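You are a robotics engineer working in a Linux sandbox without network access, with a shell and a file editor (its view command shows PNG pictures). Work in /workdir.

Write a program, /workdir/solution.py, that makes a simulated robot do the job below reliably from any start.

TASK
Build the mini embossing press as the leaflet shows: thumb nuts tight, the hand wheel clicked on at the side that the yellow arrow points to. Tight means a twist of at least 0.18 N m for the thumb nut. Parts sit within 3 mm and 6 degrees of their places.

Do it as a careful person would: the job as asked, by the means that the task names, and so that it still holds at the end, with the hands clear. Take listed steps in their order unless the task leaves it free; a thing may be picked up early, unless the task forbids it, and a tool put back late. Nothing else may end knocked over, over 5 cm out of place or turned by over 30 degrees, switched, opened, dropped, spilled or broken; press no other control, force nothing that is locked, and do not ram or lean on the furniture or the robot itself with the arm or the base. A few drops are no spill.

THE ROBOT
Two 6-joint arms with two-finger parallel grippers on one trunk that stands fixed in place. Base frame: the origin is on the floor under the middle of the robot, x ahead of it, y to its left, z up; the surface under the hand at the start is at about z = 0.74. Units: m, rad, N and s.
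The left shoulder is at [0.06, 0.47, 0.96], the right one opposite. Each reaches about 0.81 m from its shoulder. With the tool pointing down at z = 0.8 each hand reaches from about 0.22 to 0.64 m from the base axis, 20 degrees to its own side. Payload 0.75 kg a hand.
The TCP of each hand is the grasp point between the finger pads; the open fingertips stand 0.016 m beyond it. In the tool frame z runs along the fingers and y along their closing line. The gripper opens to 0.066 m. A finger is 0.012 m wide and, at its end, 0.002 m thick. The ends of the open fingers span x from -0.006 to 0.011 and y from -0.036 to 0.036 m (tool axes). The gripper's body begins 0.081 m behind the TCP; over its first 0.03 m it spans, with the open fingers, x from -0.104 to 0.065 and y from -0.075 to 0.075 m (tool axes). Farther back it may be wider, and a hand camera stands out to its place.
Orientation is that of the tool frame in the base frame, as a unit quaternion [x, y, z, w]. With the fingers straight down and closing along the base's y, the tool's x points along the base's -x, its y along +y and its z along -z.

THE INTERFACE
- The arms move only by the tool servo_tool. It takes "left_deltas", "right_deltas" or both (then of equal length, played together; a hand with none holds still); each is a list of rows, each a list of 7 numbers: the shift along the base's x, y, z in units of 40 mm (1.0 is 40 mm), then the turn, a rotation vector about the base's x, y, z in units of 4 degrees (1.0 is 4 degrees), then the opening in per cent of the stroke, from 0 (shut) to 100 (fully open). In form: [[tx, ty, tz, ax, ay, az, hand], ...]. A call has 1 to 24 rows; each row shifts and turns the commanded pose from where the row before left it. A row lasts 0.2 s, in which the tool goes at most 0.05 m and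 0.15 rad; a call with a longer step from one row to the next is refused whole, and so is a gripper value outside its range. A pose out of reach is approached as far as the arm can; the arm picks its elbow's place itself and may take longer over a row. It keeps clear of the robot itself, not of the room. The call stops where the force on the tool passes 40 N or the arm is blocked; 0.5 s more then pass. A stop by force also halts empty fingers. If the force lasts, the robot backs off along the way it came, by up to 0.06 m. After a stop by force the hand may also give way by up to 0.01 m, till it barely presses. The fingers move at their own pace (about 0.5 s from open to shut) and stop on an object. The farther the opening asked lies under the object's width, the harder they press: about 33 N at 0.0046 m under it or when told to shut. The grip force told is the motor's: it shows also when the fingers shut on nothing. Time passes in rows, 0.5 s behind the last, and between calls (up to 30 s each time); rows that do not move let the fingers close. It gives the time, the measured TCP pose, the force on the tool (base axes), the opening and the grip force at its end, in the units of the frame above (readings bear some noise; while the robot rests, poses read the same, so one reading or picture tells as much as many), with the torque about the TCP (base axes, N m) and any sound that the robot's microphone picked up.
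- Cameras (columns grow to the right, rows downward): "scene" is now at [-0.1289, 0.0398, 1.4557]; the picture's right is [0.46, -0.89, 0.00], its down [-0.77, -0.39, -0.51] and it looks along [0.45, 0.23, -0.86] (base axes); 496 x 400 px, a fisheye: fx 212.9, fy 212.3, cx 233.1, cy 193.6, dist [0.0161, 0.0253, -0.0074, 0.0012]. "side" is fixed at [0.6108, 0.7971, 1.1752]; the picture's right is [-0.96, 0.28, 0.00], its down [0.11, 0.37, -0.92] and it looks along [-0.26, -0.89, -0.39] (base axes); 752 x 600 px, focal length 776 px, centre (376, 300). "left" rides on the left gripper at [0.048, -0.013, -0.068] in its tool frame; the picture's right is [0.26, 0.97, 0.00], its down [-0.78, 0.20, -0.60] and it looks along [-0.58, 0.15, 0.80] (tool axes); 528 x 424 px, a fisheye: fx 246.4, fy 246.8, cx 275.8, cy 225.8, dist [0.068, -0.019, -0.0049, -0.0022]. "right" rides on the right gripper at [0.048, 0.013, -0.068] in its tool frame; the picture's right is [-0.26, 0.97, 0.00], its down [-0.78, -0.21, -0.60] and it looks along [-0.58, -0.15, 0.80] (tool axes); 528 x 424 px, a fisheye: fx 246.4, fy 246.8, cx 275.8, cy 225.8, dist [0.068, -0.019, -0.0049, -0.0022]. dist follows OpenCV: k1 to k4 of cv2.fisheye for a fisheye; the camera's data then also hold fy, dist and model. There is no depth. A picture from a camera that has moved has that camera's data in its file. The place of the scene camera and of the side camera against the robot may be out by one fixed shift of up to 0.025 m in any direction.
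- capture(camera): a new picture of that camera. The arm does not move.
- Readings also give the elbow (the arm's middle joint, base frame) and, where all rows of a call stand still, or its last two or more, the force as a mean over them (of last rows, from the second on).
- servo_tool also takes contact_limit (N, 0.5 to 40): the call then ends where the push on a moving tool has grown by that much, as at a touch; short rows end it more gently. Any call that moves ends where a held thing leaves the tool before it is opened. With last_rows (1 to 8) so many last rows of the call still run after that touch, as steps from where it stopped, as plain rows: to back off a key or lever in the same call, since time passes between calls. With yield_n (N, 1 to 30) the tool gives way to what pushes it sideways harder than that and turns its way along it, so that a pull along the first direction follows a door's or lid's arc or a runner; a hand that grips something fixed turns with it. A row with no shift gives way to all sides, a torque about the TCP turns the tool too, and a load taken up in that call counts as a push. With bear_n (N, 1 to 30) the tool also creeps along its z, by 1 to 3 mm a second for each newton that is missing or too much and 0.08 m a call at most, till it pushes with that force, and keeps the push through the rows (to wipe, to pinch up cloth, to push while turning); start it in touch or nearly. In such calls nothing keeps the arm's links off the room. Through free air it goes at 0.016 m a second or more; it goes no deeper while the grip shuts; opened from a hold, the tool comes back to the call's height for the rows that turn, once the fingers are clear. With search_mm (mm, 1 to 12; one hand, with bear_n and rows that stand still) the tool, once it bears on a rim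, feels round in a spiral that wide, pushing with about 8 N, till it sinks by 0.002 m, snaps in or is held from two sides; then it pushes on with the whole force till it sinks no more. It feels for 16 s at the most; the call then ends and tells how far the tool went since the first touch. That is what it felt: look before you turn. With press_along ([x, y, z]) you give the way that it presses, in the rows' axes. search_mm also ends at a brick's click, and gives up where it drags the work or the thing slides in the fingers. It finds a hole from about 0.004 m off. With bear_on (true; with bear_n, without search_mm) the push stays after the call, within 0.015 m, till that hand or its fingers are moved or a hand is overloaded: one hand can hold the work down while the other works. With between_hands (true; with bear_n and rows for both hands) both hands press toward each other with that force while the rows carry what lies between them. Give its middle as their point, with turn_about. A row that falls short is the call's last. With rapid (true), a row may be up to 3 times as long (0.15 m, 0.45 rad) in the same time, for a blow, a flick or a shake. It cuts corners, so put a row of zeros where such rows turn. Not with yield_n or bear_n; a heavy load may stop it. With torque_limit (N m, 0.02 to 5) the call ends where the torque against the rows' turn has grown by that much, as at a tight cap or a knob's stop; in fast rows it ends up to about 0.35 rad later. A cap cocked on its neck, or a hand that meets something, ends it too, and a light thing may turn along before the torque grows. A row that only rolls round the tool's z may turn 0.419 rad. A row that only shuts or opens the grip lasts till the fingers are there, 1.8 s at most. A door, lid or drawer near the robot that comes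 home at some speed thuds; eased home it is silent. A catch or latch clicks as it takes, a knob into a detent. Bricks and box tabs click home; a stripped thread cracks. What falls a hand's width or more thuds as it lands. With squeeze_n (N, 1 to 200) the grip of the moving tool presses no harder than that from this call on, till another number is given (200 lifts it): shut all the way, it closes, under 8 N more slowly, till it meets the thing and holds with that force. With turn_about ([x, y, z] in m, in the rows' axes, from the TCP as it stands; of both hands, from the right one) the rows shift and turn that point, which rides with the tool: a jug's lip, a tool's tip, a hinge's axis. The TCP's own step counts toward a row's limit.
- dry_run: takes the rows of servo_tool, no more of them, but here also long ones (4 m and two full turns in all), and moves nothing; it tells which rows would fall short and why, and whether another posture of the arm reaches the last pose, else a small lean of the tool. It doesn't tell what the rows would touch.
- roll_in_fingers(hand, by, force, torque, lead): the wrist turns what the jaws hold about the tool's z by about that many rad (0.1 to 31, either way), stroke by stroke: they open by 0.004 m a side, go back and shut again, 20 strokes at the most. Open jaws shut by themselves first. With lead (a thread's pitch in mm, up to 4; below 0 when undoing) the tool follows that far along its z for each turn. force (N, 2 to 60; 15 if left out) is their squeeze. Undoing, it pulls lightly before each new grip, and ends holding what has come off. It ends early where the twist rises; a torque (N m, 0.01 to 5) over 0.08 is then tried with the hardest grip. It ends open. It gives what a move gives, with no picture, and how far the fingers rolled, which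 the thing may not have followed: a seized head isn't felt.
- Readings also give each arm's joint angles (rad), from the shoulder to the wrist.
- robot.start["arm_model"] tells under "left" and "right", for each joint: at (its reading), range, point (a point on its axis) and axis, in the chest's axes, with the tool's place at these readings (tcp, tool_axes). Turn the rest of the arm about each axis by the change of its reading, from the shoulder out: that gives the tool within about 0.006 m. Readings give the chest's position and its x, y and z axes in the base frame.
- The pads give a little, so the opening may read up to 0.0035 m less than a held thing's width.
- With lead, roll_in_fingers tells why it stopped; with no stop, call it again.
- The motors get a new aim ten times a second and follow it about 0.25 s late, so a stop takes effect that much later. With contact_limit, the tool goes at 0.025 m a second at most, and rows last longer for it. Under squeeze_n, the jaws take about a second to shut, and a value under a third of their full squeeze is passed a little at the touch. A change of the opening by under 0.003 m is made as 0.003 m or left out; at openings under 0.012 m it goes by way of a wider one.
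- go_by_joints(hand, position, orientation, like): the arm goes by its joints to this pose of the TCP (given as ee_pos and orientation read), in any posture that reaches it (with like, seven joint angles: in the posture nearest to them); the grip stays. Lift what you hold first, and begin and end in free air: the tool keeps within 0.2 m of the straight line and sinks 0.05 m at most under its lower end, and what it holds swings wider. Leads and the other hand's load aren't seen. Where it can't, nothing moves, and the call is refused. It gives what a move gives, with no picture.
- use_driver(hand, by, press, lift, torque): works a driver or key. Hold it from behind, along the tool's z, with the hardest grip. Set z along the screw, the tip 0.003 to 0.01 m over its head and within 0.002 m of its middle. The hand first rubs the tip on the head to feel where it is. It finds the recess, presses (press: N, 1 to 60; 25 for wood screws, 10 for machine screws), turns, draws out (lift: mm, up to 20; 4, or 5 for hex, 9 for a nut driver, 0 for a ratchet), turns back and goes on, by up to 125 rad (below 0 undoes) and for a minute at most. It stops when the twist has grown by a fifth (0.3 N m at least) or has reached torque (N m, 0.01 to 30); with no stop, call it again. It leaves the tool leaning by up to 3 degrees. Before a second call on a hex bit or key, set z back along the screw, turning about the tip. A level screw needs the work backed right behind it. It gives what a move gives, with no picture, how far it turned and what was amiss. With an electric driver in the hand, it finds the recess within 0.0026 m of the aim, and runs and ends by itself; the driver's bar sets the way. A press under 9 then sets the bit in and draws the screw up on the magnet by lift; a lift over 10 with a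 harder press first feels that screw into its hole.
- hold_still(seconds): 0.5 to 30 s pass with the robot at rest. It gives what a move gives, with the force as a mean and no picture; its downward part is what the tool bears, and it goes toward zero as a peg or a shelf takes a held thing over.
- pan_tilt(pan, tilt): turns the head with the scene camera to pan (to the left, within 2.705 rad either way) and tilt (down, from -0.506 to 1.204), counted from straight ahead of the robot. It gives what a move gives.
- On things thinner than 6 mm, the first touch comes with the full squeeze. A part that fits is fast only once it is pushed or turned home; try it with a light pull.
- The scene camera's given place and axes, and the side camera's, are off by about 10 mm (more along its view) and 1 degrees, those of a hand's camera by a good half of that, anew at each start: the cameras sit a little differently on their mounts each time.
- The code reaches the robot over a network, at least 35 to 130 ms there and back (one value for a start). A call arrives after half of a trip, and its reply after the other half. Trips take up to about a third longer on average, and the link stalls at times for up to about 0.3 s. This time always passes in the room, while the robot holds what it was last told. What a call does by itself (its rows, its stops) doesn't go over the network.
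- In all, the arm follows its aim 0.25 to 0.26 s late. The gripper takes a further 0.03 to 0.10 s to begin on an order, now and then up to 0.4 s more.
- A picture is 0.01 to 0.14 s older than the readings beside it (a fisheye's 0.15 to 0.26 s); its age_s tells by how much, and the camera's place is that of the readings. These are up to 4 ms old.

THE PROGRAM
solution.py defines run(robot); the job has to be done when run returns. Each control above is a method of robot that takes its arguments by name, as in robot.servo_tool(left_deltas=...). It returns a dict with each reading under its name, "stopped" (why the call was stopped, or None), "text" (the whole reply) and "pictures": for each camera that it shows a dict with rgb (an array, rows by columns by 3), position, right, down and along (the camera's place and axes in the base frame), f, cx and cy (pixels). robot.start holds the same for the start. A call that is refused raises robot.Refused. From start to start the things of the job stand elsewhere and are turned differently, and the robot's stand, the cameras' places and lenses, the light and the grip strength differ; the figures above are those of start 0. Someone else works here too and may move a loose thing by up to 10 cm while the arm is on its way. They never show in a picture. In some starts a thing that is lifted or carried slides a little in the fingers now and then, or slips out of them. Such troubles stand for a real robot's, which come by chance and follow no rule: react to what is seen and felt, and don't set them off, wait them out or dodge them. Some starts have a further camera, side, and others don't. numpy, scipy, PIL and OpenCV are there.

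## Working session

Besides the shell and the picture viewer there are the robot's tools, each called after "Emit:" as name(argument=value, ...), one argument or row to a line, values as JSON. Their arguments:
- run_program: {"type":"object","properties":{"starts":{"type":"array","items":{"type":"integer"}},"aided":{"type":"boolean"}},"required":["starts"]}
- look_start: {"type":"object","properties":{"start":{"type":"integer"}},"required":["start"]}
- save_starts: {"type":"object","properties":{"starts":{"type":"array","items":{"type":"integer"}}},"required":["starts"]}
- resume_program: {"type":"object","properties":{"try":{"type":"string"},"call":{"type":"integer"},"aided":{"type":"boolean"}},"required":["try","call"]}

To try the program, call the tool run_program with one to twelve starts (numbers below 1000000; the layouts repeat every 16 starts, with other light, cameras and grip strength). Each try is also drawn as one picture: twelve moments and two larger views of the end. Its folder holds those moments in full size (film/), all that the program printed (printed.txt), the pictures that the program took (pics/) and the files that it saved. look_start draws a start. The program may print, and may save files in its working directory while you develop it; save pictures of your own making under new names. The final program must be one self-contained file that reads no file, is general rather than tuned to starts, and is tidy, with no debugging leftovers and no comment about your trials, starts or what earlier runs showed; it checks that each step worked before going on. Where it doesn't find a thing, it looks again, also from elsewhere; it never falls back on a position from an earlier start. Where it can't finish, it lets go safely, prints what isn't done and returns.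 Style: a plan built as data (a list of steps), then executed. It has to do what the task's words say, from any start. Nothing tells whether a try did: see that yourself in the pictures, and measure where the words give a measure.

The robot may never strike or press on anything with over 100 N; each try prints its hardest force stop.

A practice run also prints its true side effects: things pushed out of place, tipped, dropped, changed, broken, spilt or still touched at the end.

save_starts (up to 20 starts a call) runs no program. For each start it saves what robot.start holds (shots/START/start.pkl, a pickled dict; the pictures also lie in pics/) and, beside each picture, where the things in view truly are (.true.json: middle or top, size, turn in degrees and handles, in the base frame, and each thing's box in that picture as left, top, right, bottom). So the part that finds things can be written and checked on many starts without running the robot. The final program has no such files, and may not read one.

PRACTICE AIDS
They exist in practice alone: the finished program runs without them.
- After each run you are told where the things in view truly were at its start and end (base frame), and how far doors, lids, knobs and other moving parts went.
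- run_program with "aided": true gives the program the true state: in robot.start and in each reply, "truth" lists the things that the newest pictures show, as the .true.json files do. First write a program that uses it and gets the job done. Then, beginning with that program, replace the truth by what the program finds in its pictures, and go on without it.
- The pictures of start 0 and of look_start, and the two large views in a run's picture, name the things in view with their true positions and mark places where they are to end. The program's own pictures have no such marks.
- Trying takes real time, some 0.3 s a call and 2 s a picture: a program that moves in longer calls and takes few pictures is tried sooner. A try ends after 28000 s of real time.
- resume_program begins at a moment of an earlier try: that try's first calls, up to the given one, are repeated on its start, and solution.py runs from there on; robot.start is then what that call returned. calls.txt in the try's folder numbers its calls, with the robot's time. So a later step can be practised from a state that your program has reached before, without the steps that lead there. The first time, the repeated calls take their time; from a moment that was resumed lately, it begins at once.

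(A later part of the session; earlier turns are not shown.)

Emit:
run_program(
  starts=[20005,20015,30003,30004,30008,30012,30005,30015,30002,30010,30001,30009],
)

```text
start 20005: the program ran to its end; ended at 1964 s after 903 calls; force stops 0; side effects: none; picture: runs/028_start20005/film.png
truly, at the start (base frame, m): side frame middle [0.585, 0.205, 0.788], turned -90.0 degrees; bearing block middle [0.513, 0.437, 0.752], turned 97.0 degrees; feed bed middle [0.604, 0.321, 0.766], turned 96.0 degrees; side frame middle [0.585, 0.263, 0.788], turned -90.0 degrees; bearing block middle [0.456, 0.341, 0.761], turned 75.0 degrees; feed bed middle [0.622, -0.22, 0.766], turned 25.0 degrees; rubber roller middle [0.399, 0.275, 0.765], turned 4.0 degrees; steel roller middle [0.399, -0.116, 0.765], turned 4.0 degrees; top bridge middle [0.585, -0.08, 0.774], turned -90.0 degrees; thumb nut middle [0.36, 0.134, 0.756], turned -157.0 degrees; thumb nut middle [0.366, 0.019, 0.756], turned 169.0 degrees; thumb nut middle [0.493, -0.029, 0.756], turned -104.0 degrees; thumb nut middle [0.479, -0.137, 0.756], turned 2.0 degrees; hand wheel middle [0.475, -0.189, 0.775], turned 15.0 degrees; grey project board middle [0.5, 0.08, 0.753], turned -90.0 degrees; press base middle [0.535, 0.08, 0.805], turned -90.0 degrees
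truly, at the end (base frame, m): side frame middle [0.432, 0.164, 0.804], turned -92.0 degrees; bearing block middle [0.432, 0.165, 0.803], turned 88.0 degrees; feed bed middle [0.479, 0.114, 0.782], turned -92.0 degrees; side frame middle [0.429, 0.067, 0.804], turned -92.0 degrees; bearing block middle [0.429, 0.067, 0.803], turned -92.0 degrees; feed bed middle [0.381, 0.118, 0.782], turned 88.0 degrees; rubber roller middle [0.43, 0.115, 0.785], turned 176.0 degrees; steel roller middle [0.43, 0.107, 0.822], turned -2.0 degrees; top bridge middle [0.431, 0.116, 0.851], turned -92.0 degrees; thumb nut middle [0.402, 0.068, 0.86], turned -78.0 degrees; thumb nut middle [0.456, 0.067, 0.86], turned 172.0 degrees; thumb nut middle [0.459, 0.163, 0.86], turned 163.0 degrees; thumb nut middle [0.405, 0.164, 0.86], turned 173.0 degrees; hand wheel middle [0.428, 0.039, 0.822], turned -2.0 degrees; press base middle [0.431, 0.116, 0.805], turned -92.0 degrees; grey project board middle [0.499, 0.081, 0.753], turned -90.0 degrees
The press is built: all parts are seated, the nuts are tight and the wheel has clicked on.

start 20015: the program ran to its end; ended at 2248 s after 994 calls; force stops 0; side effects: none; picture: runs/028_start20015/film.png
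truly, at the start (base frame, m): side frame middle [0.535, 0.005, 0.788], turned -90.0 degrees; bearing block middle [0.416, 0.175, 0.761], turned 20.0 degrees; feed bed middle [0.514, 0.125, 0.766], turned 29.0 degrees; side frame middle [0.535, 0.063, 0.788], turned -90.0 degrees; bearing block middle [0.41, -0.239, 0.761], turned 174.0 degrees; feed bed middle [0.483, -0.478, 0.763], turned -133.0 degrees; rubber roller middle [0.349, 0.075, 0.765], turned 4.0 degrees; steel roller middle [0.349, -0.315, 0.765], turned 4.0 degrees; top bridge middle [0.608, -0.281, 0.767], turned -116.0 degrees; thumb nut middle [0.319, -0.101, 0.756], turned -123.0 degrees; thumb nut middle [0.276, -0.153, 0.752], turned -89.0 degrees; thumb nut middle [0.451, -0.264, 0.756], turned 88.0 degrees; thumb nut middle [0.455, -0.329, 0.756], turned -49.0 degrees; hand wheel middle [0.425, -0.389, 0.775], turned 14.0 degrees; grey project board middle [0.45, -0.12, 0.753], turned -90.0 degrees; press base middle [0.485, -0.12, 0.805], turned -90.0 degrees
truly, at the end (base frame, m): side frame middle [0.444, -0.192, 0.804], turned -92.0 degrees; bearing block middle [0.447, -0.095, 0.803], turned -92.0 degrees; feed bed middle [0.397, -0.142, 0.782], turned -92.0 degrees; side frame middle [0.447, -0.095, 0.804], turned 88.0 degrees; bearing block middle [0.443, -0.192, 0.803], turned 88.0 degrees; feed bed middle [0.494, -0.145, 0.782], turned -92.0 degrees; rubber roller middle [0.446, -0.144, 0.785], turned -1.0 degrees; steel roller middle [0.445, -0.153, 0.822], turned 173.0 degrees; top bridge middle [0.446, -0.143, 0.851], turned -92.0 degrees; thumb nut middle [0.42, -0.095, 0.86], turned -127.0 degrees; thumb nut middle [0.474, -0.096, 0.86], turned -80.0 degrees; thumb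 nut middle [0.471, -0.192, 0.86], turned -13.0 degrees; thumb nut middle [0.417, -0.191, 0.86], turned -26.0 degrees; hand wheel middle [0.443, -0.22, 0.822], turned 138.0 degrees; press base middle [0.446, -0.144, 0.805], turned -92.0 degrees; grey project board middle [0.45, -0.12, 0.753], turned -90.0 degrees
Setback (slide home the bed at (-49, 0, 0)): stopped in row 6 (right hand): the held thing left the tool; the commanded pose is now the measured one.
Setback (screw on the nut at (27, 48, 95.5)): the nut has been moved.
Setback (screw on the nut at (27, 48, 95.5)): the nut has been moved.
The press is built: all parts are seated, the nuts are tight and the wheel has clicked on.

start 30003: the program ran to its end; ended at 2055 s after 907 calls; force stops 0; side effects: none; picture: runs/028_start30003/film.png
truly, at the start (base frame, m): side frame middle [0.535, 0.055, 0.788], turned -90.0 degrees; bearing block middle [0.632, -0.043, 0.75], turned 67.0 degrees; feed bed middle [0.456, 0.249, 0.766], turned -84.0 degrees; side frame middle [0.535, 0.113, 0.788], turned -90.0 degrees; bearing block middle [0.593, 0.283, 0.75], turned -20.0 degrees; feed bed middle [0.589, -0.451, 0.757], turned -51.0 degrees; rubber roller middle [0.349, 0.125, 0.765], turned 4.0 degrees; steel roller middle [0.349, -0.266, 0.765], turned 4.0 degrees; top bridge middle [0.535, -0.23, 0.774], turned -90.0 degrees; thumb nut middle [0.307, -0.006, 0.756], turned 42.0 degrees; thumb nut middle [0.298, -0.086, 0.756], turned -45.0 degrees; thumb nut middle [0.465, -0.203, 0.756], turned 59.0 degrees; thumb nut middle [0.403, -0.238, 0.756], turned 115.0 degrees; hand wheel middle [0.425, -0.339, 0.775], turned 14.0 degrees; grey project board middle [0.45, -0.07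, 0.753], turned -90.0 degrees; press base middle [0.485, -0.07, 0.805], turned -90.0 degrees
truly, at the end (base frame, m): side frame middle [0.384, -0.141, 0.804], turned 89.0 degrees; bearing block middle [0.386, -0.044, 0.803], turned 88.0 degrees; feed bed middle [0.336, -0.091, 0.782], turned 88.0 degrees; side frame middle [0.386, -0.044, 0.804], turned -91.0 degrees; bearing block middle [0.384, -0.142, 0.803], turned -91.0 degrees; feed bed middle [0.434, -0.095, 0.782], turned 89.0 degrees; rubber roller middle [0.386, -0.092, 0.785], turned -2.0 degrees; steel roller middle [0.385, -0.102, 0.822], turned 1.0 degrees; top bridge middle [0.385, -0.093, 0.851], turned 89.0 degrees; thumb nut middle [0.36, -0.044, 0.86], turned 65.0 degrees; thumb nut middle [0.357, -0.14, 0.86], turned 90.0 degrees; thumb nut middle [0.414, -0.045, 0.86], turned -60.0 degrees; thumb nut middle [0.411, -0.141, 0.86], turned -35.0 degrees; hand wheel middle [0.383, -0.169, 0.822], turned 178.0 degrees; press base middle [0.385, -0.093, 0.805], turned -91.0 degrees; grey project board middle [0.449, -0.07, 0.753], turned -90.0 degrees
The press is built: all parts are seated, the nuts are tight and the wheel has clicked on.

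start 30004: the program ran to its end; ended at 2079 s after 904 calls; force stops 0; side effects: none; picture: runs/028_start30004/film.png
truly, at the start (base frame, m): side frame middle [0.535, 0.155, 0.788], turned -90.0 degrees; bearing block middle [0.631, 0.049, 0.75], turned 73.0 degrees; feed bed middle [0.492, 0.348, 0.766], turned 113.0 degrees; side frame middle [0.535, 0.213, 0.788], turned -90.0 degrees; bearing block middle [0.596, 0.27, 0.761], turned -42.0 degrees; feed bed middle [0.55, -0.29, 0.766], turned 94.0 degrees; rubber roller middle [0.349, 0.225, 0.765], turned 4.0 degrees; steel roller middle [0.349, -0.165, 0.765], turned 4.0 degrees; top bridge middle [0.577, -0.158, 0.771], turned -115.0 degrees; thumb nut middle [0.314, 0.11, 0.756], turned -54.0 degrees; thumb nut middle [0.294, 0.048, 0.756], turned 34.0 degrees; thumb nut middle [0.435, -0.095, 0.756], turned -90.0 degrees; thumb nut middle [0.412, -0.182, 0.756], turned 38.0 degrees; hand wheel middle [0.425, -0.239, 0.775], turned 15.0 degrees; grey project board middle [0.45, 0.03, 0.753], turned -90.0 degrees; press base middle [0.485, 0.03, 0.805], turned -90.0 degrees
truly, at the end (base frame, m): side frame middle [0.412, -0.038, 0.804], turned -89.0 degrees; bearing block middle [0.411, 0.06, 0.803], turned -89.0 degrees; feed bed middle [0.461, 0.012, 0.782], turned -89.0 degrees; side frame middle [0.411, 0.059, 0.804], turned -89.0 degrees; bearing block middle [0.413, -0.038, 0.803], turned -89.0 degrees; feed bed middle [0.363, 0.01, 0.782], turned 91.0 degrees; rubber roller middle [0.412, 0.012, 0.785], turned 1.0 degrees; steel roller middle [0.411, 0.002, 0.822], turned 0.0 degrees; top bridge middle [0.412, 0.011, 0.851], turned -89.0 degrees; thumb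 nut middle [0.384, 0.058, 0.86], turned 70.0 degrees; thumb nut middle [0.386, -0.038, 0.86], turned -102.0 degrees; thumb nut middle [0.438, 0.059, 0.86], turned -111.0 degrees; thumb nut middle [0.44, -0.037, 0.86], turned 100.0 degrees; hand wheel middle [0.412, -0.066, 0.822], turned 180.0 degrees; press base middle [0.412, 0.011, 0.805], turned -89.0 degrees; grey project board middle [0.449, 0.031, 0.753], turned -90.0 degrees
The press is built: all parts are seated, the nuts are tight and the wheel has clicked on.

start 30008: the program ran to its end; ended at 2114 s after 939 calls; force stops 0; side effects: none; picture: runs/028_start30008/film.png
truly, at the start (base frame, m): side frame middle [0.485, 0.055, 0.788], turned -90.0 degrees; bearing block middle [0.39, 0.285, 0.752], turned -97.0 degrees; feed bed middle [0.434, 0.179, 0.766], turned 163.0 degrees; side frame middle [0.485, 0.113, 0.788], turned -90.0 degrees; bearing block middle [0.266, 0.02, 0.761], turned 175.0 degrees; feed bed middle [0.385, -0.454, 0.757], turned 120.0 degrees; rubber roller middle [0.299, 0.125, 0.765], turned 4.0 degrees; steel roller middle [0.299, -0.265, 0.765], turned 4.0 degrees; top bridge middle [0.545, -0.353, 0.767], turned 179.0 degrees; thumb nut middle [0.309, 0.036, 0.756], turned -112.0 degrees; thumb nut middle [0.264, -0.146, 0.756], turned -128.0 degrees; thumb nut middle [0.462, -0.228, 0.756], turned -118.0 degrees; thumb nut middle [0.385, -0.255, 0.756], turned -90.0 degrees; hand wheel middle [0.375, -0.339, 0.775], turned 14.0 degrees; grey project board middle [0.4, -0.07, 0.753], turned -90.0 degrees; press base middle [0.435, -0.07, 0.805], turned -90.0 degrees
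truly, at the end (base frame, m): side frame middle [0.377, -0.133, 0.804], turned -89.0 degrees; bearing block middle [0.374, -0.036, 0.803], turned -89.0 degrees; feed bed middle [0.327, -0.086, 0.782], turned -89.0 degrees; side frame middle [0.375, -0.036, 0.804], turned -89.0 degrees; bearing block middle [0.376, -0.134, 0.803], turned 91.0 degrees; feed bed middle [0.425, -0.084, 0.782], turned 91.0 degrees; rubber roller middle [0.376, -0.086, 0.785], turned -179.0 degrees; steel roller middle [0.376, -0.094, 0.822], turned 179.0 degrees; top bridge middle [0.376, -0.084, 0.851], turned 91.0 degrees; thumb nut middle [0.35, -0.133, 0.86], turned 63.0 degrees; thumb nut middle [0.402, -0.036, 0.86], turned 173.0 degrees; thumb nut middle [0.404, -0.132, 0.86], turned 130.0 degrees; thumb nut middle [0.348, -0.037, 0.86], turned 155.0 degrees; hand wheel middle [0.377, -0.161, 0.822], turned -179.0 degrees; press base middle [0.376, -0.085, 0.805], turned -89.0 degrees; grey project board middle [0.4, -0.069, 0.753], turned -90.0 degrees
Setback (slide home the frame at (0, -48, 0)): out of reach.
Setback (slide home the block at (0, -48, 38.2)): the block is not where it should be.
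The press is built: all parts are seated, the nuts are tight and the wheel has clicked on.

start 30012: the program ran to its end; ended at 1922 s after 877 calls; force stops 0; side effects: none; picture: runs/028_start30012/film.png
truly, at the start (base frame, m): side frame middle [0.535, 0.155, 0.788], turned -90.0 degrees; bearing block middle [0.389, 0.324, 0.761], turned 110.0 degrees; feed bed middle [0.458, 0.338, 0.766], turned -19.0 degrees; side frame middle [0.535, 0.213, 0.788], turned -90.0 degrees; bearing block middle [0.296, 0.247, 0.761], turned -46.0 degrees; feed bed middle [0.403, -0.359, 0.757], turned 51.0 degrees; rubber roller middle [0.349, 0.225, 0.765], turned 4.0 degrees; steel roller middle [0.349, -0.166, 0.765], turned 4.0 degrees; top bridge middle [0.535, -0.13, 0.774], turned -90.0 degrees; thumb nut middle [0.334, 0.1, 0.756], turned 83.0 degrees; thumb nut middle [0.355, -0.071, 0.756], turned -104.0 degrees; thumb nut middle [0.435, -0.095, 0.756], turned -90.0 degrees; thumb nut middle [0.465, -0.159, 0.756], turned 120.0 degrees; hand wheel middle [0.425, -0.239, 0.775], turned 14.0 degrees; grey project board middle [0.45, 0.03, 0.753], turned -90.0 degrees; press base middle [0.485, 0.03, 0.805], turned -90.0 degrees
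truly, at the end (base frame, m): side frame middle [0.379, 0.062, 0.804], turned -89.0 degrees; bearing block middle [0.379, 0.063, 0.803], turned -89.0 degrees; feed bed middle [0.429, 0.015, 0.782], turned 91.0 degrees; side frame middle [0.381, -0.035, 0.804], turned -89.0 degrees; bearing block middle [0.381, -0.035, 0.803], turned 91.0 degrees; feed bed middle [0.331, 0.013, 0.782], turned -89.0 degrees; rubber roller middle [0.38, 0.013, 0.785], turned 180.0 degrees; steel roller middle [0.38, 0.005, 0.822], turned 1.0 degrees; top bridge middle [0.38, 0.014, 0.851], turned -89.0 degrees; thumb nut middle [0.352, 0.061, 0.86], turned -76.0 degrees; thumb nut middle [0.408, -0.034, 0.86], turned 77.0 degrees; thumb nut middle [0.406, 0.062, 0.86], turned -25.0 degrees; thumb nut middle [0.354, -0.035, 0.86], turned 151.0 degrees; hand wheel middle [0.382, -0.063, 0.822], turned 2.0 degrees; press base middle [0.38, 0.014, 0.805], turned -89.0 degrees; grey project board middle [0.449, 0.03, 0.753], turned -90.0 degrees
The press is built: all parts are seated, the nuts are tight and the wheel has clicked on.

start 30005: the program ran to its end; ended at 2086 s after 939 calls; force stops 0; side effects: none; picture: runs/028_start30005/film.png
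truly, at the start (base frame, m): side frame middle [0.585, 0.205, 0.788], turned -90.0 degrees; bearing block middle [0.513, 0.437, 0.752], turned 97.0 degrees; feed bed middle [0.604, 0.321, 0.766], turned 96.0 degrees; side frame middle [0.585, 0.263, 0.788], turned -90.0 degrees; bearing block middle [0.456, 0.341, 0.761], turned 75.0 degrees; feed bed middle [0.622, -0.22, 0.766], turned 25.0 degrees; rubber roller middle [0.399, 0.275, 0.765], turned 4.0 degrees; steel roller middle [0.399, -0.115, 0.765], turned 4.0 degrees; top bridge middle [0.585, -0.08, 0.774], turned -90.0 degrees; thumb nut middle [0.36, 0.134, 0.756], turned -157.0 degrees; thumb nut middle [0.366, 0.019, 0.756], turned 170.0 degrees; thumb nut middle [0.493, -0.029, 0.756], turned -104.0 degrees; thumb nut middle [0.479, -0.137, 0.756], turned 2.0 degrees; hand wheel middle [0.475, -0.189, 0.775], turned 15.0 degrees; grey project board middle [0.5, 0.08, 0.753], turned -90.0 degrees; press base middle [0.535, 0.08, 0.805], turned -90.0 degrees
truly, at the end (base frame, m): side frame middle [0.436, 0.162, 0.804], turned -94.0 degrees; bearing block middle [0.435, 0.162, 0.803], turned 86.0 degrees; feed bed middle [0.481, 0.111, 0.782], turned -94.0 degrees; side frame middle [0.43, 0.065, 0.804], turned -93.0 degrees; bearing block middle [0.43, 0.065, 0.803], turned -93.0 degrees; feed bed middle [0.384, 0.117, 0.782], turned 86.0 degrees; rubber roller middle [0.432, 0.113, 0.785], turned 176.0 degrees; steel roller middle [0.432, 0.104, 0.822], turned -3.0 degrees; top bridge middle [0.432, 0.114, 0.851], turned -94.0 degrees; thumb nut middle [0.457, 0.064, 0.86], turned -173.0 degrees; thumb nut middle [0.403, 0.067, 0.86], turned 173.0 degrees; thumb nut middle [0.463, 0.16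, 0.86], turned -29.0 degrees; thumb nut middle [0.409, 0.163, 0.86], turned 177.0 degrees; hand wheel middle [0.429, 0.037, 0.822], turned -3.0 degrees; press base middle [0.433, 0.114, 0.805], turned -94.0 degrees; grey project board middle [0.499, 0.081, 0.753], turned -90.0 degrees
The press is built: all parts are seated, the nuts are tight and the wheel has clicked on.

start 30015: the program ran to its end; ended at 1963 s after 898 calls; force stops 0; side effects: none; picture: runs/028_start30015/film.png
truly, at the start (base frame, m): side frame middle [0.535, 0.005, 0.788], turned -90.0 degrees; bearing block middle [0.416, 0.175, 0.761], turned 20.0 degrees; feed bed middle [0.514, 0.125, 0.766], turned 29.0 degrees; side frame middle [0.535, 0.063, 0.788], turned -90.0 degrees; bearing block middle [0.41, -0.239, 0.761], turned 174.0 degrees; feed bed middle [0.483, -0.478, 0.763], turned -133.0 degrees; rubber roller middle [0.349, 0.075, 0.765], turned 4.0 degrees; steel roller middle [0.349, -0.315, 0.765], turned 4.0 degrees; top bridge middle [0.608, -0.281, 0.767], turned -116.0 degrees; thumb nut middle [0.319, -0.101, 0.756], turned -123.0 degrees; thumb nut middle [0.276, -0.153, 0.752], turned -89.0 degrees; thumb nut middle [0.451, -0.264, 0.756], turned 88.0 degrees; thumb nut middle [0.455, -0.329, 0.756], turned -49.0 degrees; hand wheel middle [0.425, -0.389, 0.775], turned 14.0 degrees; grey project board middle [0.45, -0.12, 0.753], turned -90.0 degrees; press base middle [0.485, -0.12, 0.805], turned -90.0 degrees
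truly, at the end (base frame, m): side frame middle [0.442, -0.186, 0.804], turned -92.0 degrees; bearing block middle [0.446, -0.088, 0.803], turned 88.0 degrees; feed bed middle [0.395, -0.135, 0.782], turned -92.0 degrees; side frame middle [0.446, -0.089, 0.804], turned -92.0 degrees; bearing block middle [0.442, -0.186, 0.803], turned 88.0 degrees; feed bed middle [0.492, -0.14, 0.782], turned -93.0 degrees; rubber roller middle [0.444, -0.138, 0.785], turned 177.0 degrees; steel roller middle [0.444, -0.146, 0.822], turned -2.0 degrees; top bridge middle [0.444, -0.137, 0.851], turned -92.0 degrees; thumb nut middle [0.419, -0.088, 0.86], turned -88.0 degrees; thumb nut middle [0.473, -0.091, 0.86], turned -62.0 degrees; thumb nut middle [0.415, -0.184, 0.86], turned -23.0 degrees; thumb nut middle [0.469, -0.186, 0.86], turned -9.0 degrees; hand wheel middle [0.441, -0.214, 0.822], turned 176.0 degrees; press base middle [0.444, -0.137, 0.805], turned -92.0 degrees; grey project board middle [0.449, -0.12, 0.753], turned -90.0 degrees
Setback (slide home the frame at (0, 48, 0)): no clear way for the left arm.
Setback (slide home the bed at (-49, 0, 0)): the bed is not where it should be.
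The press is built: all parts are seated, the nuts are tight and the wheel has clicked on.

start 30002: the program ran to its end; ended at 2301 s after 1047 calls; force stops 0; side effects: none; picture: runs/028_start30002/film.png
truly, at the start (base frame, m): side frame middle [0.585, 0.055, 0.788], turned -90.0 degrees; bearing block middle [0.472, 0.208, 0.761], turned 120.0 degrees; feed bed middle [0.606, 0.208, 0.766], turned -113.0 degrees; side frame middle [0.585, 0.113, 0.788], turned -90.0 degrees; bearing block middle [0.375, -0.035, 0.761], turned -78.0 degrees; feed bed middle [0.552, -0.38, 0.766], turned 6.0 degrees; rubber roller middle [0.399, 0.125, 0.765], turned 4.0 degrees; steel roller middle [0.399, -0.266, 0.765], turned 4.0 degrees; top bridge middle [0.611, -0.285, 0.771], turned -1.0 degrees; thumb nut middle [0.42, 0.04, 0.756], turned 0.0 degrees; thumb nut middle [0.39, -0.105, 0.756], turned -90.0 degrees; thumb nut middle [0.506, -0.243, 0.756], turned -23.0 degrees; thumb nut middle [0.454, -0.263, 0.756], turned -170.0 degrees; hand wheel middle [0.475, -0.339, 0.775], turned 14.0 degrees; grey project board middle [0.5, -0.07, 0.753], turned -90.0 degrees; press base middle [0.535, -0.07, 0.805], turned -90.0 degrees
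truly, at the end (base frame, m): side frame middle [0.431, -0.062, 0.804], turned -89.0 degrees; bearing block middle [0.43, -0.062, 0.803], turned 91.0 degrees; feed bed middle [0.384, -0.112, 0.782], turned -89.0 degrees; side frame middle [0.433, -0.159, 0.804], turned -88.0 degrees; bearing block middle [0.433, -0.159, 0.803], turned -88.0 degrees; feed bed middle [0.481, -0.11, 0.782], turned 92.0 degrees; rubber roller middle [0.432, -0.112, 0.785], turned -178.0 degrees; steel roller middle [0.432, -0.12, 0.822], turned 6.0 degrees; top bridge middle [0.432, -0.11, 0.851], turned -89.0 degrees; thumb nut middle [0.458, -0.062, 0.86], turned 0.0 degrees; thumb nut middle [0.404, -0.063, 0.86], turned -28.0 degrees; thumb nut middle [0.461, -0.158, 0.86], turned 177.0 degrees; thumb nut middle [0.407, -0.159, 0.86], turned 58.0 degrees; hand wheel middle [0.434, -0.187, 0.822], turned 16.0 degrees; press base middle [0.432, -0.11, 0.805], turned -89.0 degrees; grey project board middle [0.5, -0.07, 0.753], turned -90.0 degrees
Setback (slide home the bed at (49, 0, 0)): stopped in row 5 (right hand): the held thing left the tool; the commanded pose is now the measured one.
Setback (slide home the bed at (49, 0, 0)): stopped in row 6 (right hand): the held thing left the tool; the commanded pose is now the measured one.
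The press is built: all parts are seated, the nuts are tight and the wheel has clicked on.

start 30010: the program ran to its end; ended at 2092 s after 892 calls; force stops 0; side effects: none; picture: runs/028_start30010/film.png
truly, at the start (base frame, m): side frame middle [0.485, 0.155, 0.788], turned -90.0 degrees; bearing block middle [0.373, 0.271, 0.761], turned 150.0 degrees; feed bed middle [0.567, 0.332, 0.765], turned 130.0 degrees; side frame middle [0.485, 0.213, 0.788], turned -90.0 degrees; bearing block middle [0.556, 0.18, 0.761], turned -151.0 degrees; feed bed middle [0.468, -0.307, 0.765], turned -116.0 degrees; rubber roller middle [0.299, 0.225, 0.765], turned 4.0 degrees; steel roller middle [0.299, -0.166, 0.765], turned 4.0 degrees; top bridge middle [0.529, -0.109, 0.772], turned -160.0 degrees; thumb nut middle [0.272, 0.012, 0.756], turned 41.0 degrees; thumb nut middle [0.264, -0.054, 0.756], turned 9.0 degrees; thumb nut middle [0.373, -0.071, 0.756], turned -147.0 degrees; thumb nut middle [0.347, -0.155, 0.756], turned -113.0 degrees; hand wheel middle [0.375, -0.239, 0.775], turned 14.0 degrees; grey project board middle [0.4, 0.03, 0.753], turned -90.0 degrees; press base middle [0.435, 0.03, 0.805], turned -90.0 degrees
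truly, at the end (base frame, m): side frame middle [0.392, 0.056, 0.804], turned -89.0 degrees; bearing block middle [0.395, -0.042, 0.803], turned 91.0 degrees; feed bed middle [0.442, 0.009, 0.782], turned 92.0 degrees; side frame middle [0.395, -0.041, 0.804], turned -89.0 degrees; bearing block middle [0.393, 0.056, 0.803], turned -89.0 degrees; feed bed middle [0.344, 0.007, 0.782], turned 91.0 degrees; rubber roller middle [0.393, 0.007, 0.785], turned 179.0 degrees; steel roller middle [0.394, -0.002, 0.822], turned 1.0 degrees; top bridge middle [0.394, 0.008, 0.851], turned -89.0 degrees; thumb nut middle [0.419, 0.056, 0.86], turned 172.0 degrees; thumb nut middle [0.422, -0.04, 0.86], turned 68.0 degrees; thumb nut middle [0.365, 0.055, 0.86], turned -91.0 degrees; thumb nut middle [0.368, -0.041, 0.86], turned -44.0 degrees; hand wheel middle [0.396, -0.069, 0.822], turned -180.0 degrees; grey project board middle [0.4, 0.03, 0.753], turned -90.0 degrees; press base middle [0.394, 0.007, 0.805], turned -89.0 degrees
The press is built: all parts are seated, the nuts are tight and the wheel has clicked on.

start 30001: the program ran to its end; ended at 1983 s after 886 calls; force stops 0; side effects: none; picture: runs/028_start30001/film.png
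truly, at the start (base frame, m): side frame middle [0.535, 0.205, 0.788], turned -90.0 degrees; bearing block middle [0.294, 0.089, 0.761], turned 90.0 degrees; feed bed middle [0.51, 0.399, 0.766], turned -25.0 degrees; side frame middle [0.535, 0.263, 0.788], turned -90.0 degrees; bearing block middle [0.559, 0.319, 0.761], turned -81.0 degrees; feed bed middle [0.514, -0.199, 0.766], turned 25.0 degrees; rubber roller middle [0.349, 0.275, 0.765], turned 4.0 degrees; steel roller middle [0.349, -0.116, 0.765], turned 4.0 degrees; top bridge middle [0.535, -0.08, 0.774], turned -90.0 degrees; thumb nut middle [0.393, 0.214, 0.756], turned 82.0 degrees; thumb nut middle [0.34, 0.045, 0.756], turned -90.0 degrees; thumb nut middle [0.447, -0.054, 0.756], turned 149.0 degrees; thumb nut middle [0.436, -0.138, 0.756], turned 165.0 degrees; hand wheel middle [0.425, -0.189, 0.775], turned 14.0 degrees; grey project board middle [0.45, 0.08, 0.753], turned -90.0 degrees; press base middle [0.485, 0.08, 0.805], turned -90.0 degrees
truly, at the end (base frame, m): side frame middle [0.415, 0.157, 0.804], turned -92.0 degrees; bearing block middle [0.412, 0.059, 0.803], turned 88.0 degrees; feed bed middle [0.462, 0.107, 0.782], turned 88.0 degrees; side frame middle [0.412, 0.06, 0.804], turned -92.0 degrees; bearing block middle [0.415, 0.157, 0.803], turned -92.0 degrees; feed bed middle [0.365, 0.11, 0.782], turned -91.0 degrees; rubber roller middle [0.414, 0.107, 0.785], turned 178.0 degrees; steel roller middle [0.413, 0.099, 0.822], turned 177.0 degrees; top bridge middle [0.414, 0.109, 0.851], turned -92.0 degrees; thumb nut middle [0.442, 0.155, 0.86], turned -167.0 degrees; thumb nut middle [0.385, 0.061, 0.86], turned 14.0 degrees; thumb nut middle [0.388, 0.157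, 0.86], turned 157.0 degrees; thumb nut middle [0.439, 0.06, 0.86], turned 147.0 degrees; hand wheel middle [0.411, 0.032, 0.822], turned -2.0 degrees; press base middle [0.414, 0.108, 0.805], turned -92.0 degrees; grey project board middle [0.45, 0.081, 0.753], turned -90.0 degrees
The press is built: all parts are seated, the nuts are tight and the wheel has clicked on.

start 30009: the program ran to its end; ended at 1977 s after 882 calls; force stops 0; side effects: none; picture: runs/028_start30009/film.png
truly, at the start (base frame, m): side frame middle [0.535, 0.155, 0.788], turned -90.0 degrees; bearing block middle [0.323, -0.046, 0.761], turned -135.0 degrees; feed bed middle [0.432, 0.274, 0.766], turned 154.0 degrees; side frame middle [0.535, 0.213, 0.788], turned -90.0 degrees; bearing block middle [0.298, 0.108, 0.761], turned -29.0 degrees; feed bed middle [0.497, -0.337, 0.757], turned -12.0 degrees; rubber roller middle [0.349, 0.225, 0.765], turned 4.0 degrees; steel roller middle [0.349, -0.165, 0.765], turned 4.0 degrees; top bridge middle [0.545, -0.176, 0.773], turned 101.0 degrees; thumb nut middle [0.347, 0.139, 0.756], turned -63.0 degrees; thumb nut middle [0.321, 0.01, 0.756], turned 2.0 degrees; thumb nut middle [0.435, -0.095, 0.756], turned -90.0 degrees; thumb nut middle [0.401, -0.169, 0.756], turned -135.0 degrees; hand wheel middle [0.425, -0.239, 0.775], turned 14.0 degrees; grey project board middle [0.45, 0.03, 0.753], turned -90.0 degrees; press base middle [0.485, 0.03, 0.805], turned -90.0 degrees
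truly, at the end (base frame, m): side frame middle [0.398, 0.055, 0.804], turned -89.0 degrees; bearing block middle [0.398, -0.042, 0.803], turned 91.0 degrees; feed bed middle [0.447, 0.007, 0.782], turned -89.0 degrees; side frame middle [0.399, -0.042, 0.804], turned -90.0 degrees; bearing block middle [0.397, 0.056, 0.803], turned 91.0 degrees; feed bed middle [0.349, 0.006, 0.782], turned -89.0 degrees; rubber roller middle [0.398, 0.008, 0.785], turned 172.0 degrees; steel roller middle [0.398, -0.002, 0.822], turned 0.0 degrees; top bridge middle [0.398, 0.007, 0.851], turned 91.0 degrees; thumb nut middle [0.371, 0.054, 0.86], turned 56.0 degrees; thumb nut middle [0.425, 0.055, 0.86], turned 28.0 degrees; thumb nut middle [0.426, -0.041, 0.86], turned 86.0 degrees; thumb nut middle [0.372, -0.042, 0.86], turned 45.0 degrees; hand wheel middle [0.399, -0.07, 0.822], turned 175.0 degrees; press base middle [0.399, 0.007, 0.805], turned -89.0 degrees
Setback (screw on the nut at (-27, -48, 95.5)): the nut is not where it should be.
The press is built: all parts are seated, the nuts are tight and the wheel has clicked on.
```

```bash
cd /workdir; cmp solution.py final_028.py && echo same; python -m py_compile solution.py && echo compiles; wc -l solution.py; grep -nE "open\(|truth|pickle|imwrite|np\.save|np\.load" solution.py; ls -d runs/028_*; for d in runs/028_*; do echo "== $d"; cat $d/printed.txt | tail -n 20; done
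```

```text
same
compiles
2612 solution.py
runs/028_start20005
runs/028_start20015
runs/028_start30001
runs/028_start30002
runs/028_start30003
runs/028_start30004
runs/028_start30005
runs/028_start30008
runs/028_start30009
runs/028_start30010
runs/028_start30012
runs/028_start30015
== runs/028_start20005
The press is built: all parts are seated, the nuts are tight and the wheel has clicked on.
== runs/028_start20015
Setback (slide home the bed at (-49, 0, 0)): stopped in row 6 (right hand): the held thing left the tool; the commanded pose is now the measured one.
Setback (screw on the nut at (27, 48, 95.5)): the nut has been moved.
Setback (screw on the nut at (27, 48, 95.5)): the nut has been moved.
The press is built: all parts are seated, the nuts are tight and the wheel has clicked on.
== runs/028_start30001
The press is built: all parts are seated, the nuts are tight and the wheel has clicked on.
== runs/028_start30002
Setback (slide home the bed at (49, 0, 0)): stopped in row 5 (right hand): the held thing left the tool; the commanded pose is now the measured one.
Setback (slide home the bed at (49, 0, 0)): stopped in row 6 (right hand): the held thing left the tool; the commanded pose is now the measured one.
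The press is built: all parts are seated, the nuts are tight and the wheel has clicked on.
== runs/028_start30003
The press is built: all parts are seated, the nuts are tight and the wheel has clicked on.
== runs/028_start30004
The press is built: all parts are seated, the nuts are tight and the wheel has clicked on.
== runs/028_start30005
The press is built: all parts are seated, the nuts are tight and the wheel has clicked on.
== runs/028_start30008
Setback (slide home the frame at (0, -48, 0)): out of reach.
Setback (slide home the block at (0, -48, 38.2)): the block is not where it should be.
The press is built: all parts are seated, the nuts are tight and the wheel has clicked on.
== runs/028_start30009
Setback (screw on the nut at (-27, -48, 95.5)): the nut is not where it should be.
The press is built: all parts are seated, the nuts are tight and the wheel has clicked on.
== runs/028_start30010
The press is built: all parts are seated, the nuts are tight and the wheel has clicked on.
== runs/028_start30012
The press is built: all parts are seated, the nuts are tight and the wheel has clicked on.
== runs/028_start30015
Setback (slide home the frame at (0, 48, 0)): no clear way for the left arm.
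Setback (slide home the bed at (-49, 0, 0)): the bed is not where it should be.
The press is built: all parts are seated, the nuts are tight and the wheel has clicked on.
```

```bash
cd /workdir; ls runs/028_start30002 | head -20
```

```text
calls.txt
film
film.png
pics
printed.txt
solution.py
```

View /workdir/runs/028_start30002/film.png

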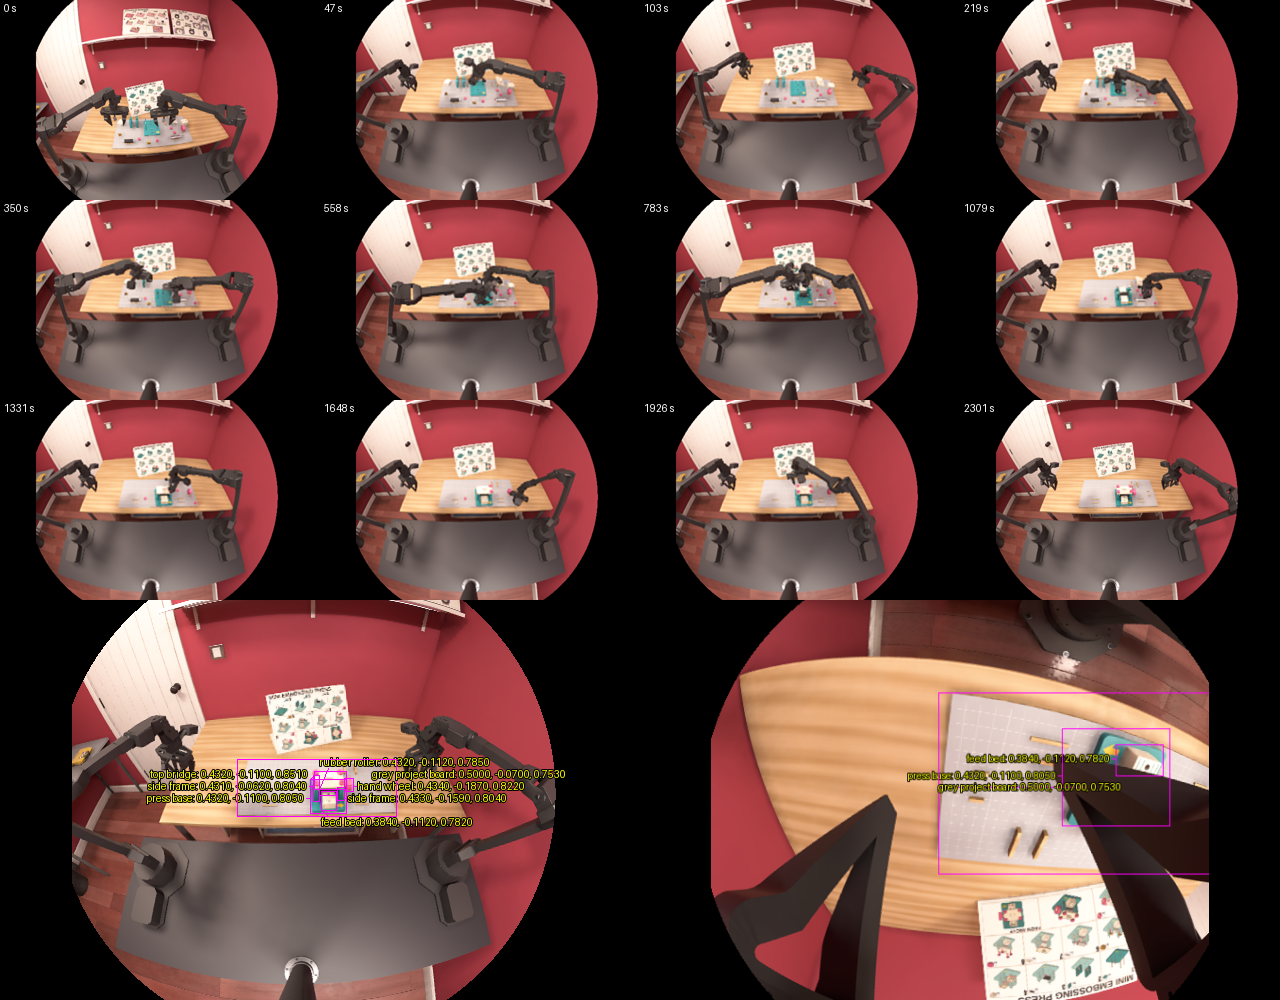

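```bash
cd /workdir; for d in runs/028_*; do cmp -s solution.py $d/solution.py && echo "$d same"; done
```

```text
runs/028_start20005 same
runs/028_start20015 same
runs/028_start30001 same
runs/028_start30002 same
runs/028_start30003 same
runs/028_start30004 same
runs/028_start30005 same
runs/028_start30008 same
runs/028_start30009 same
runs/028_start30010 same
runs/028_start30012 same
runs/028_start30015 same
```

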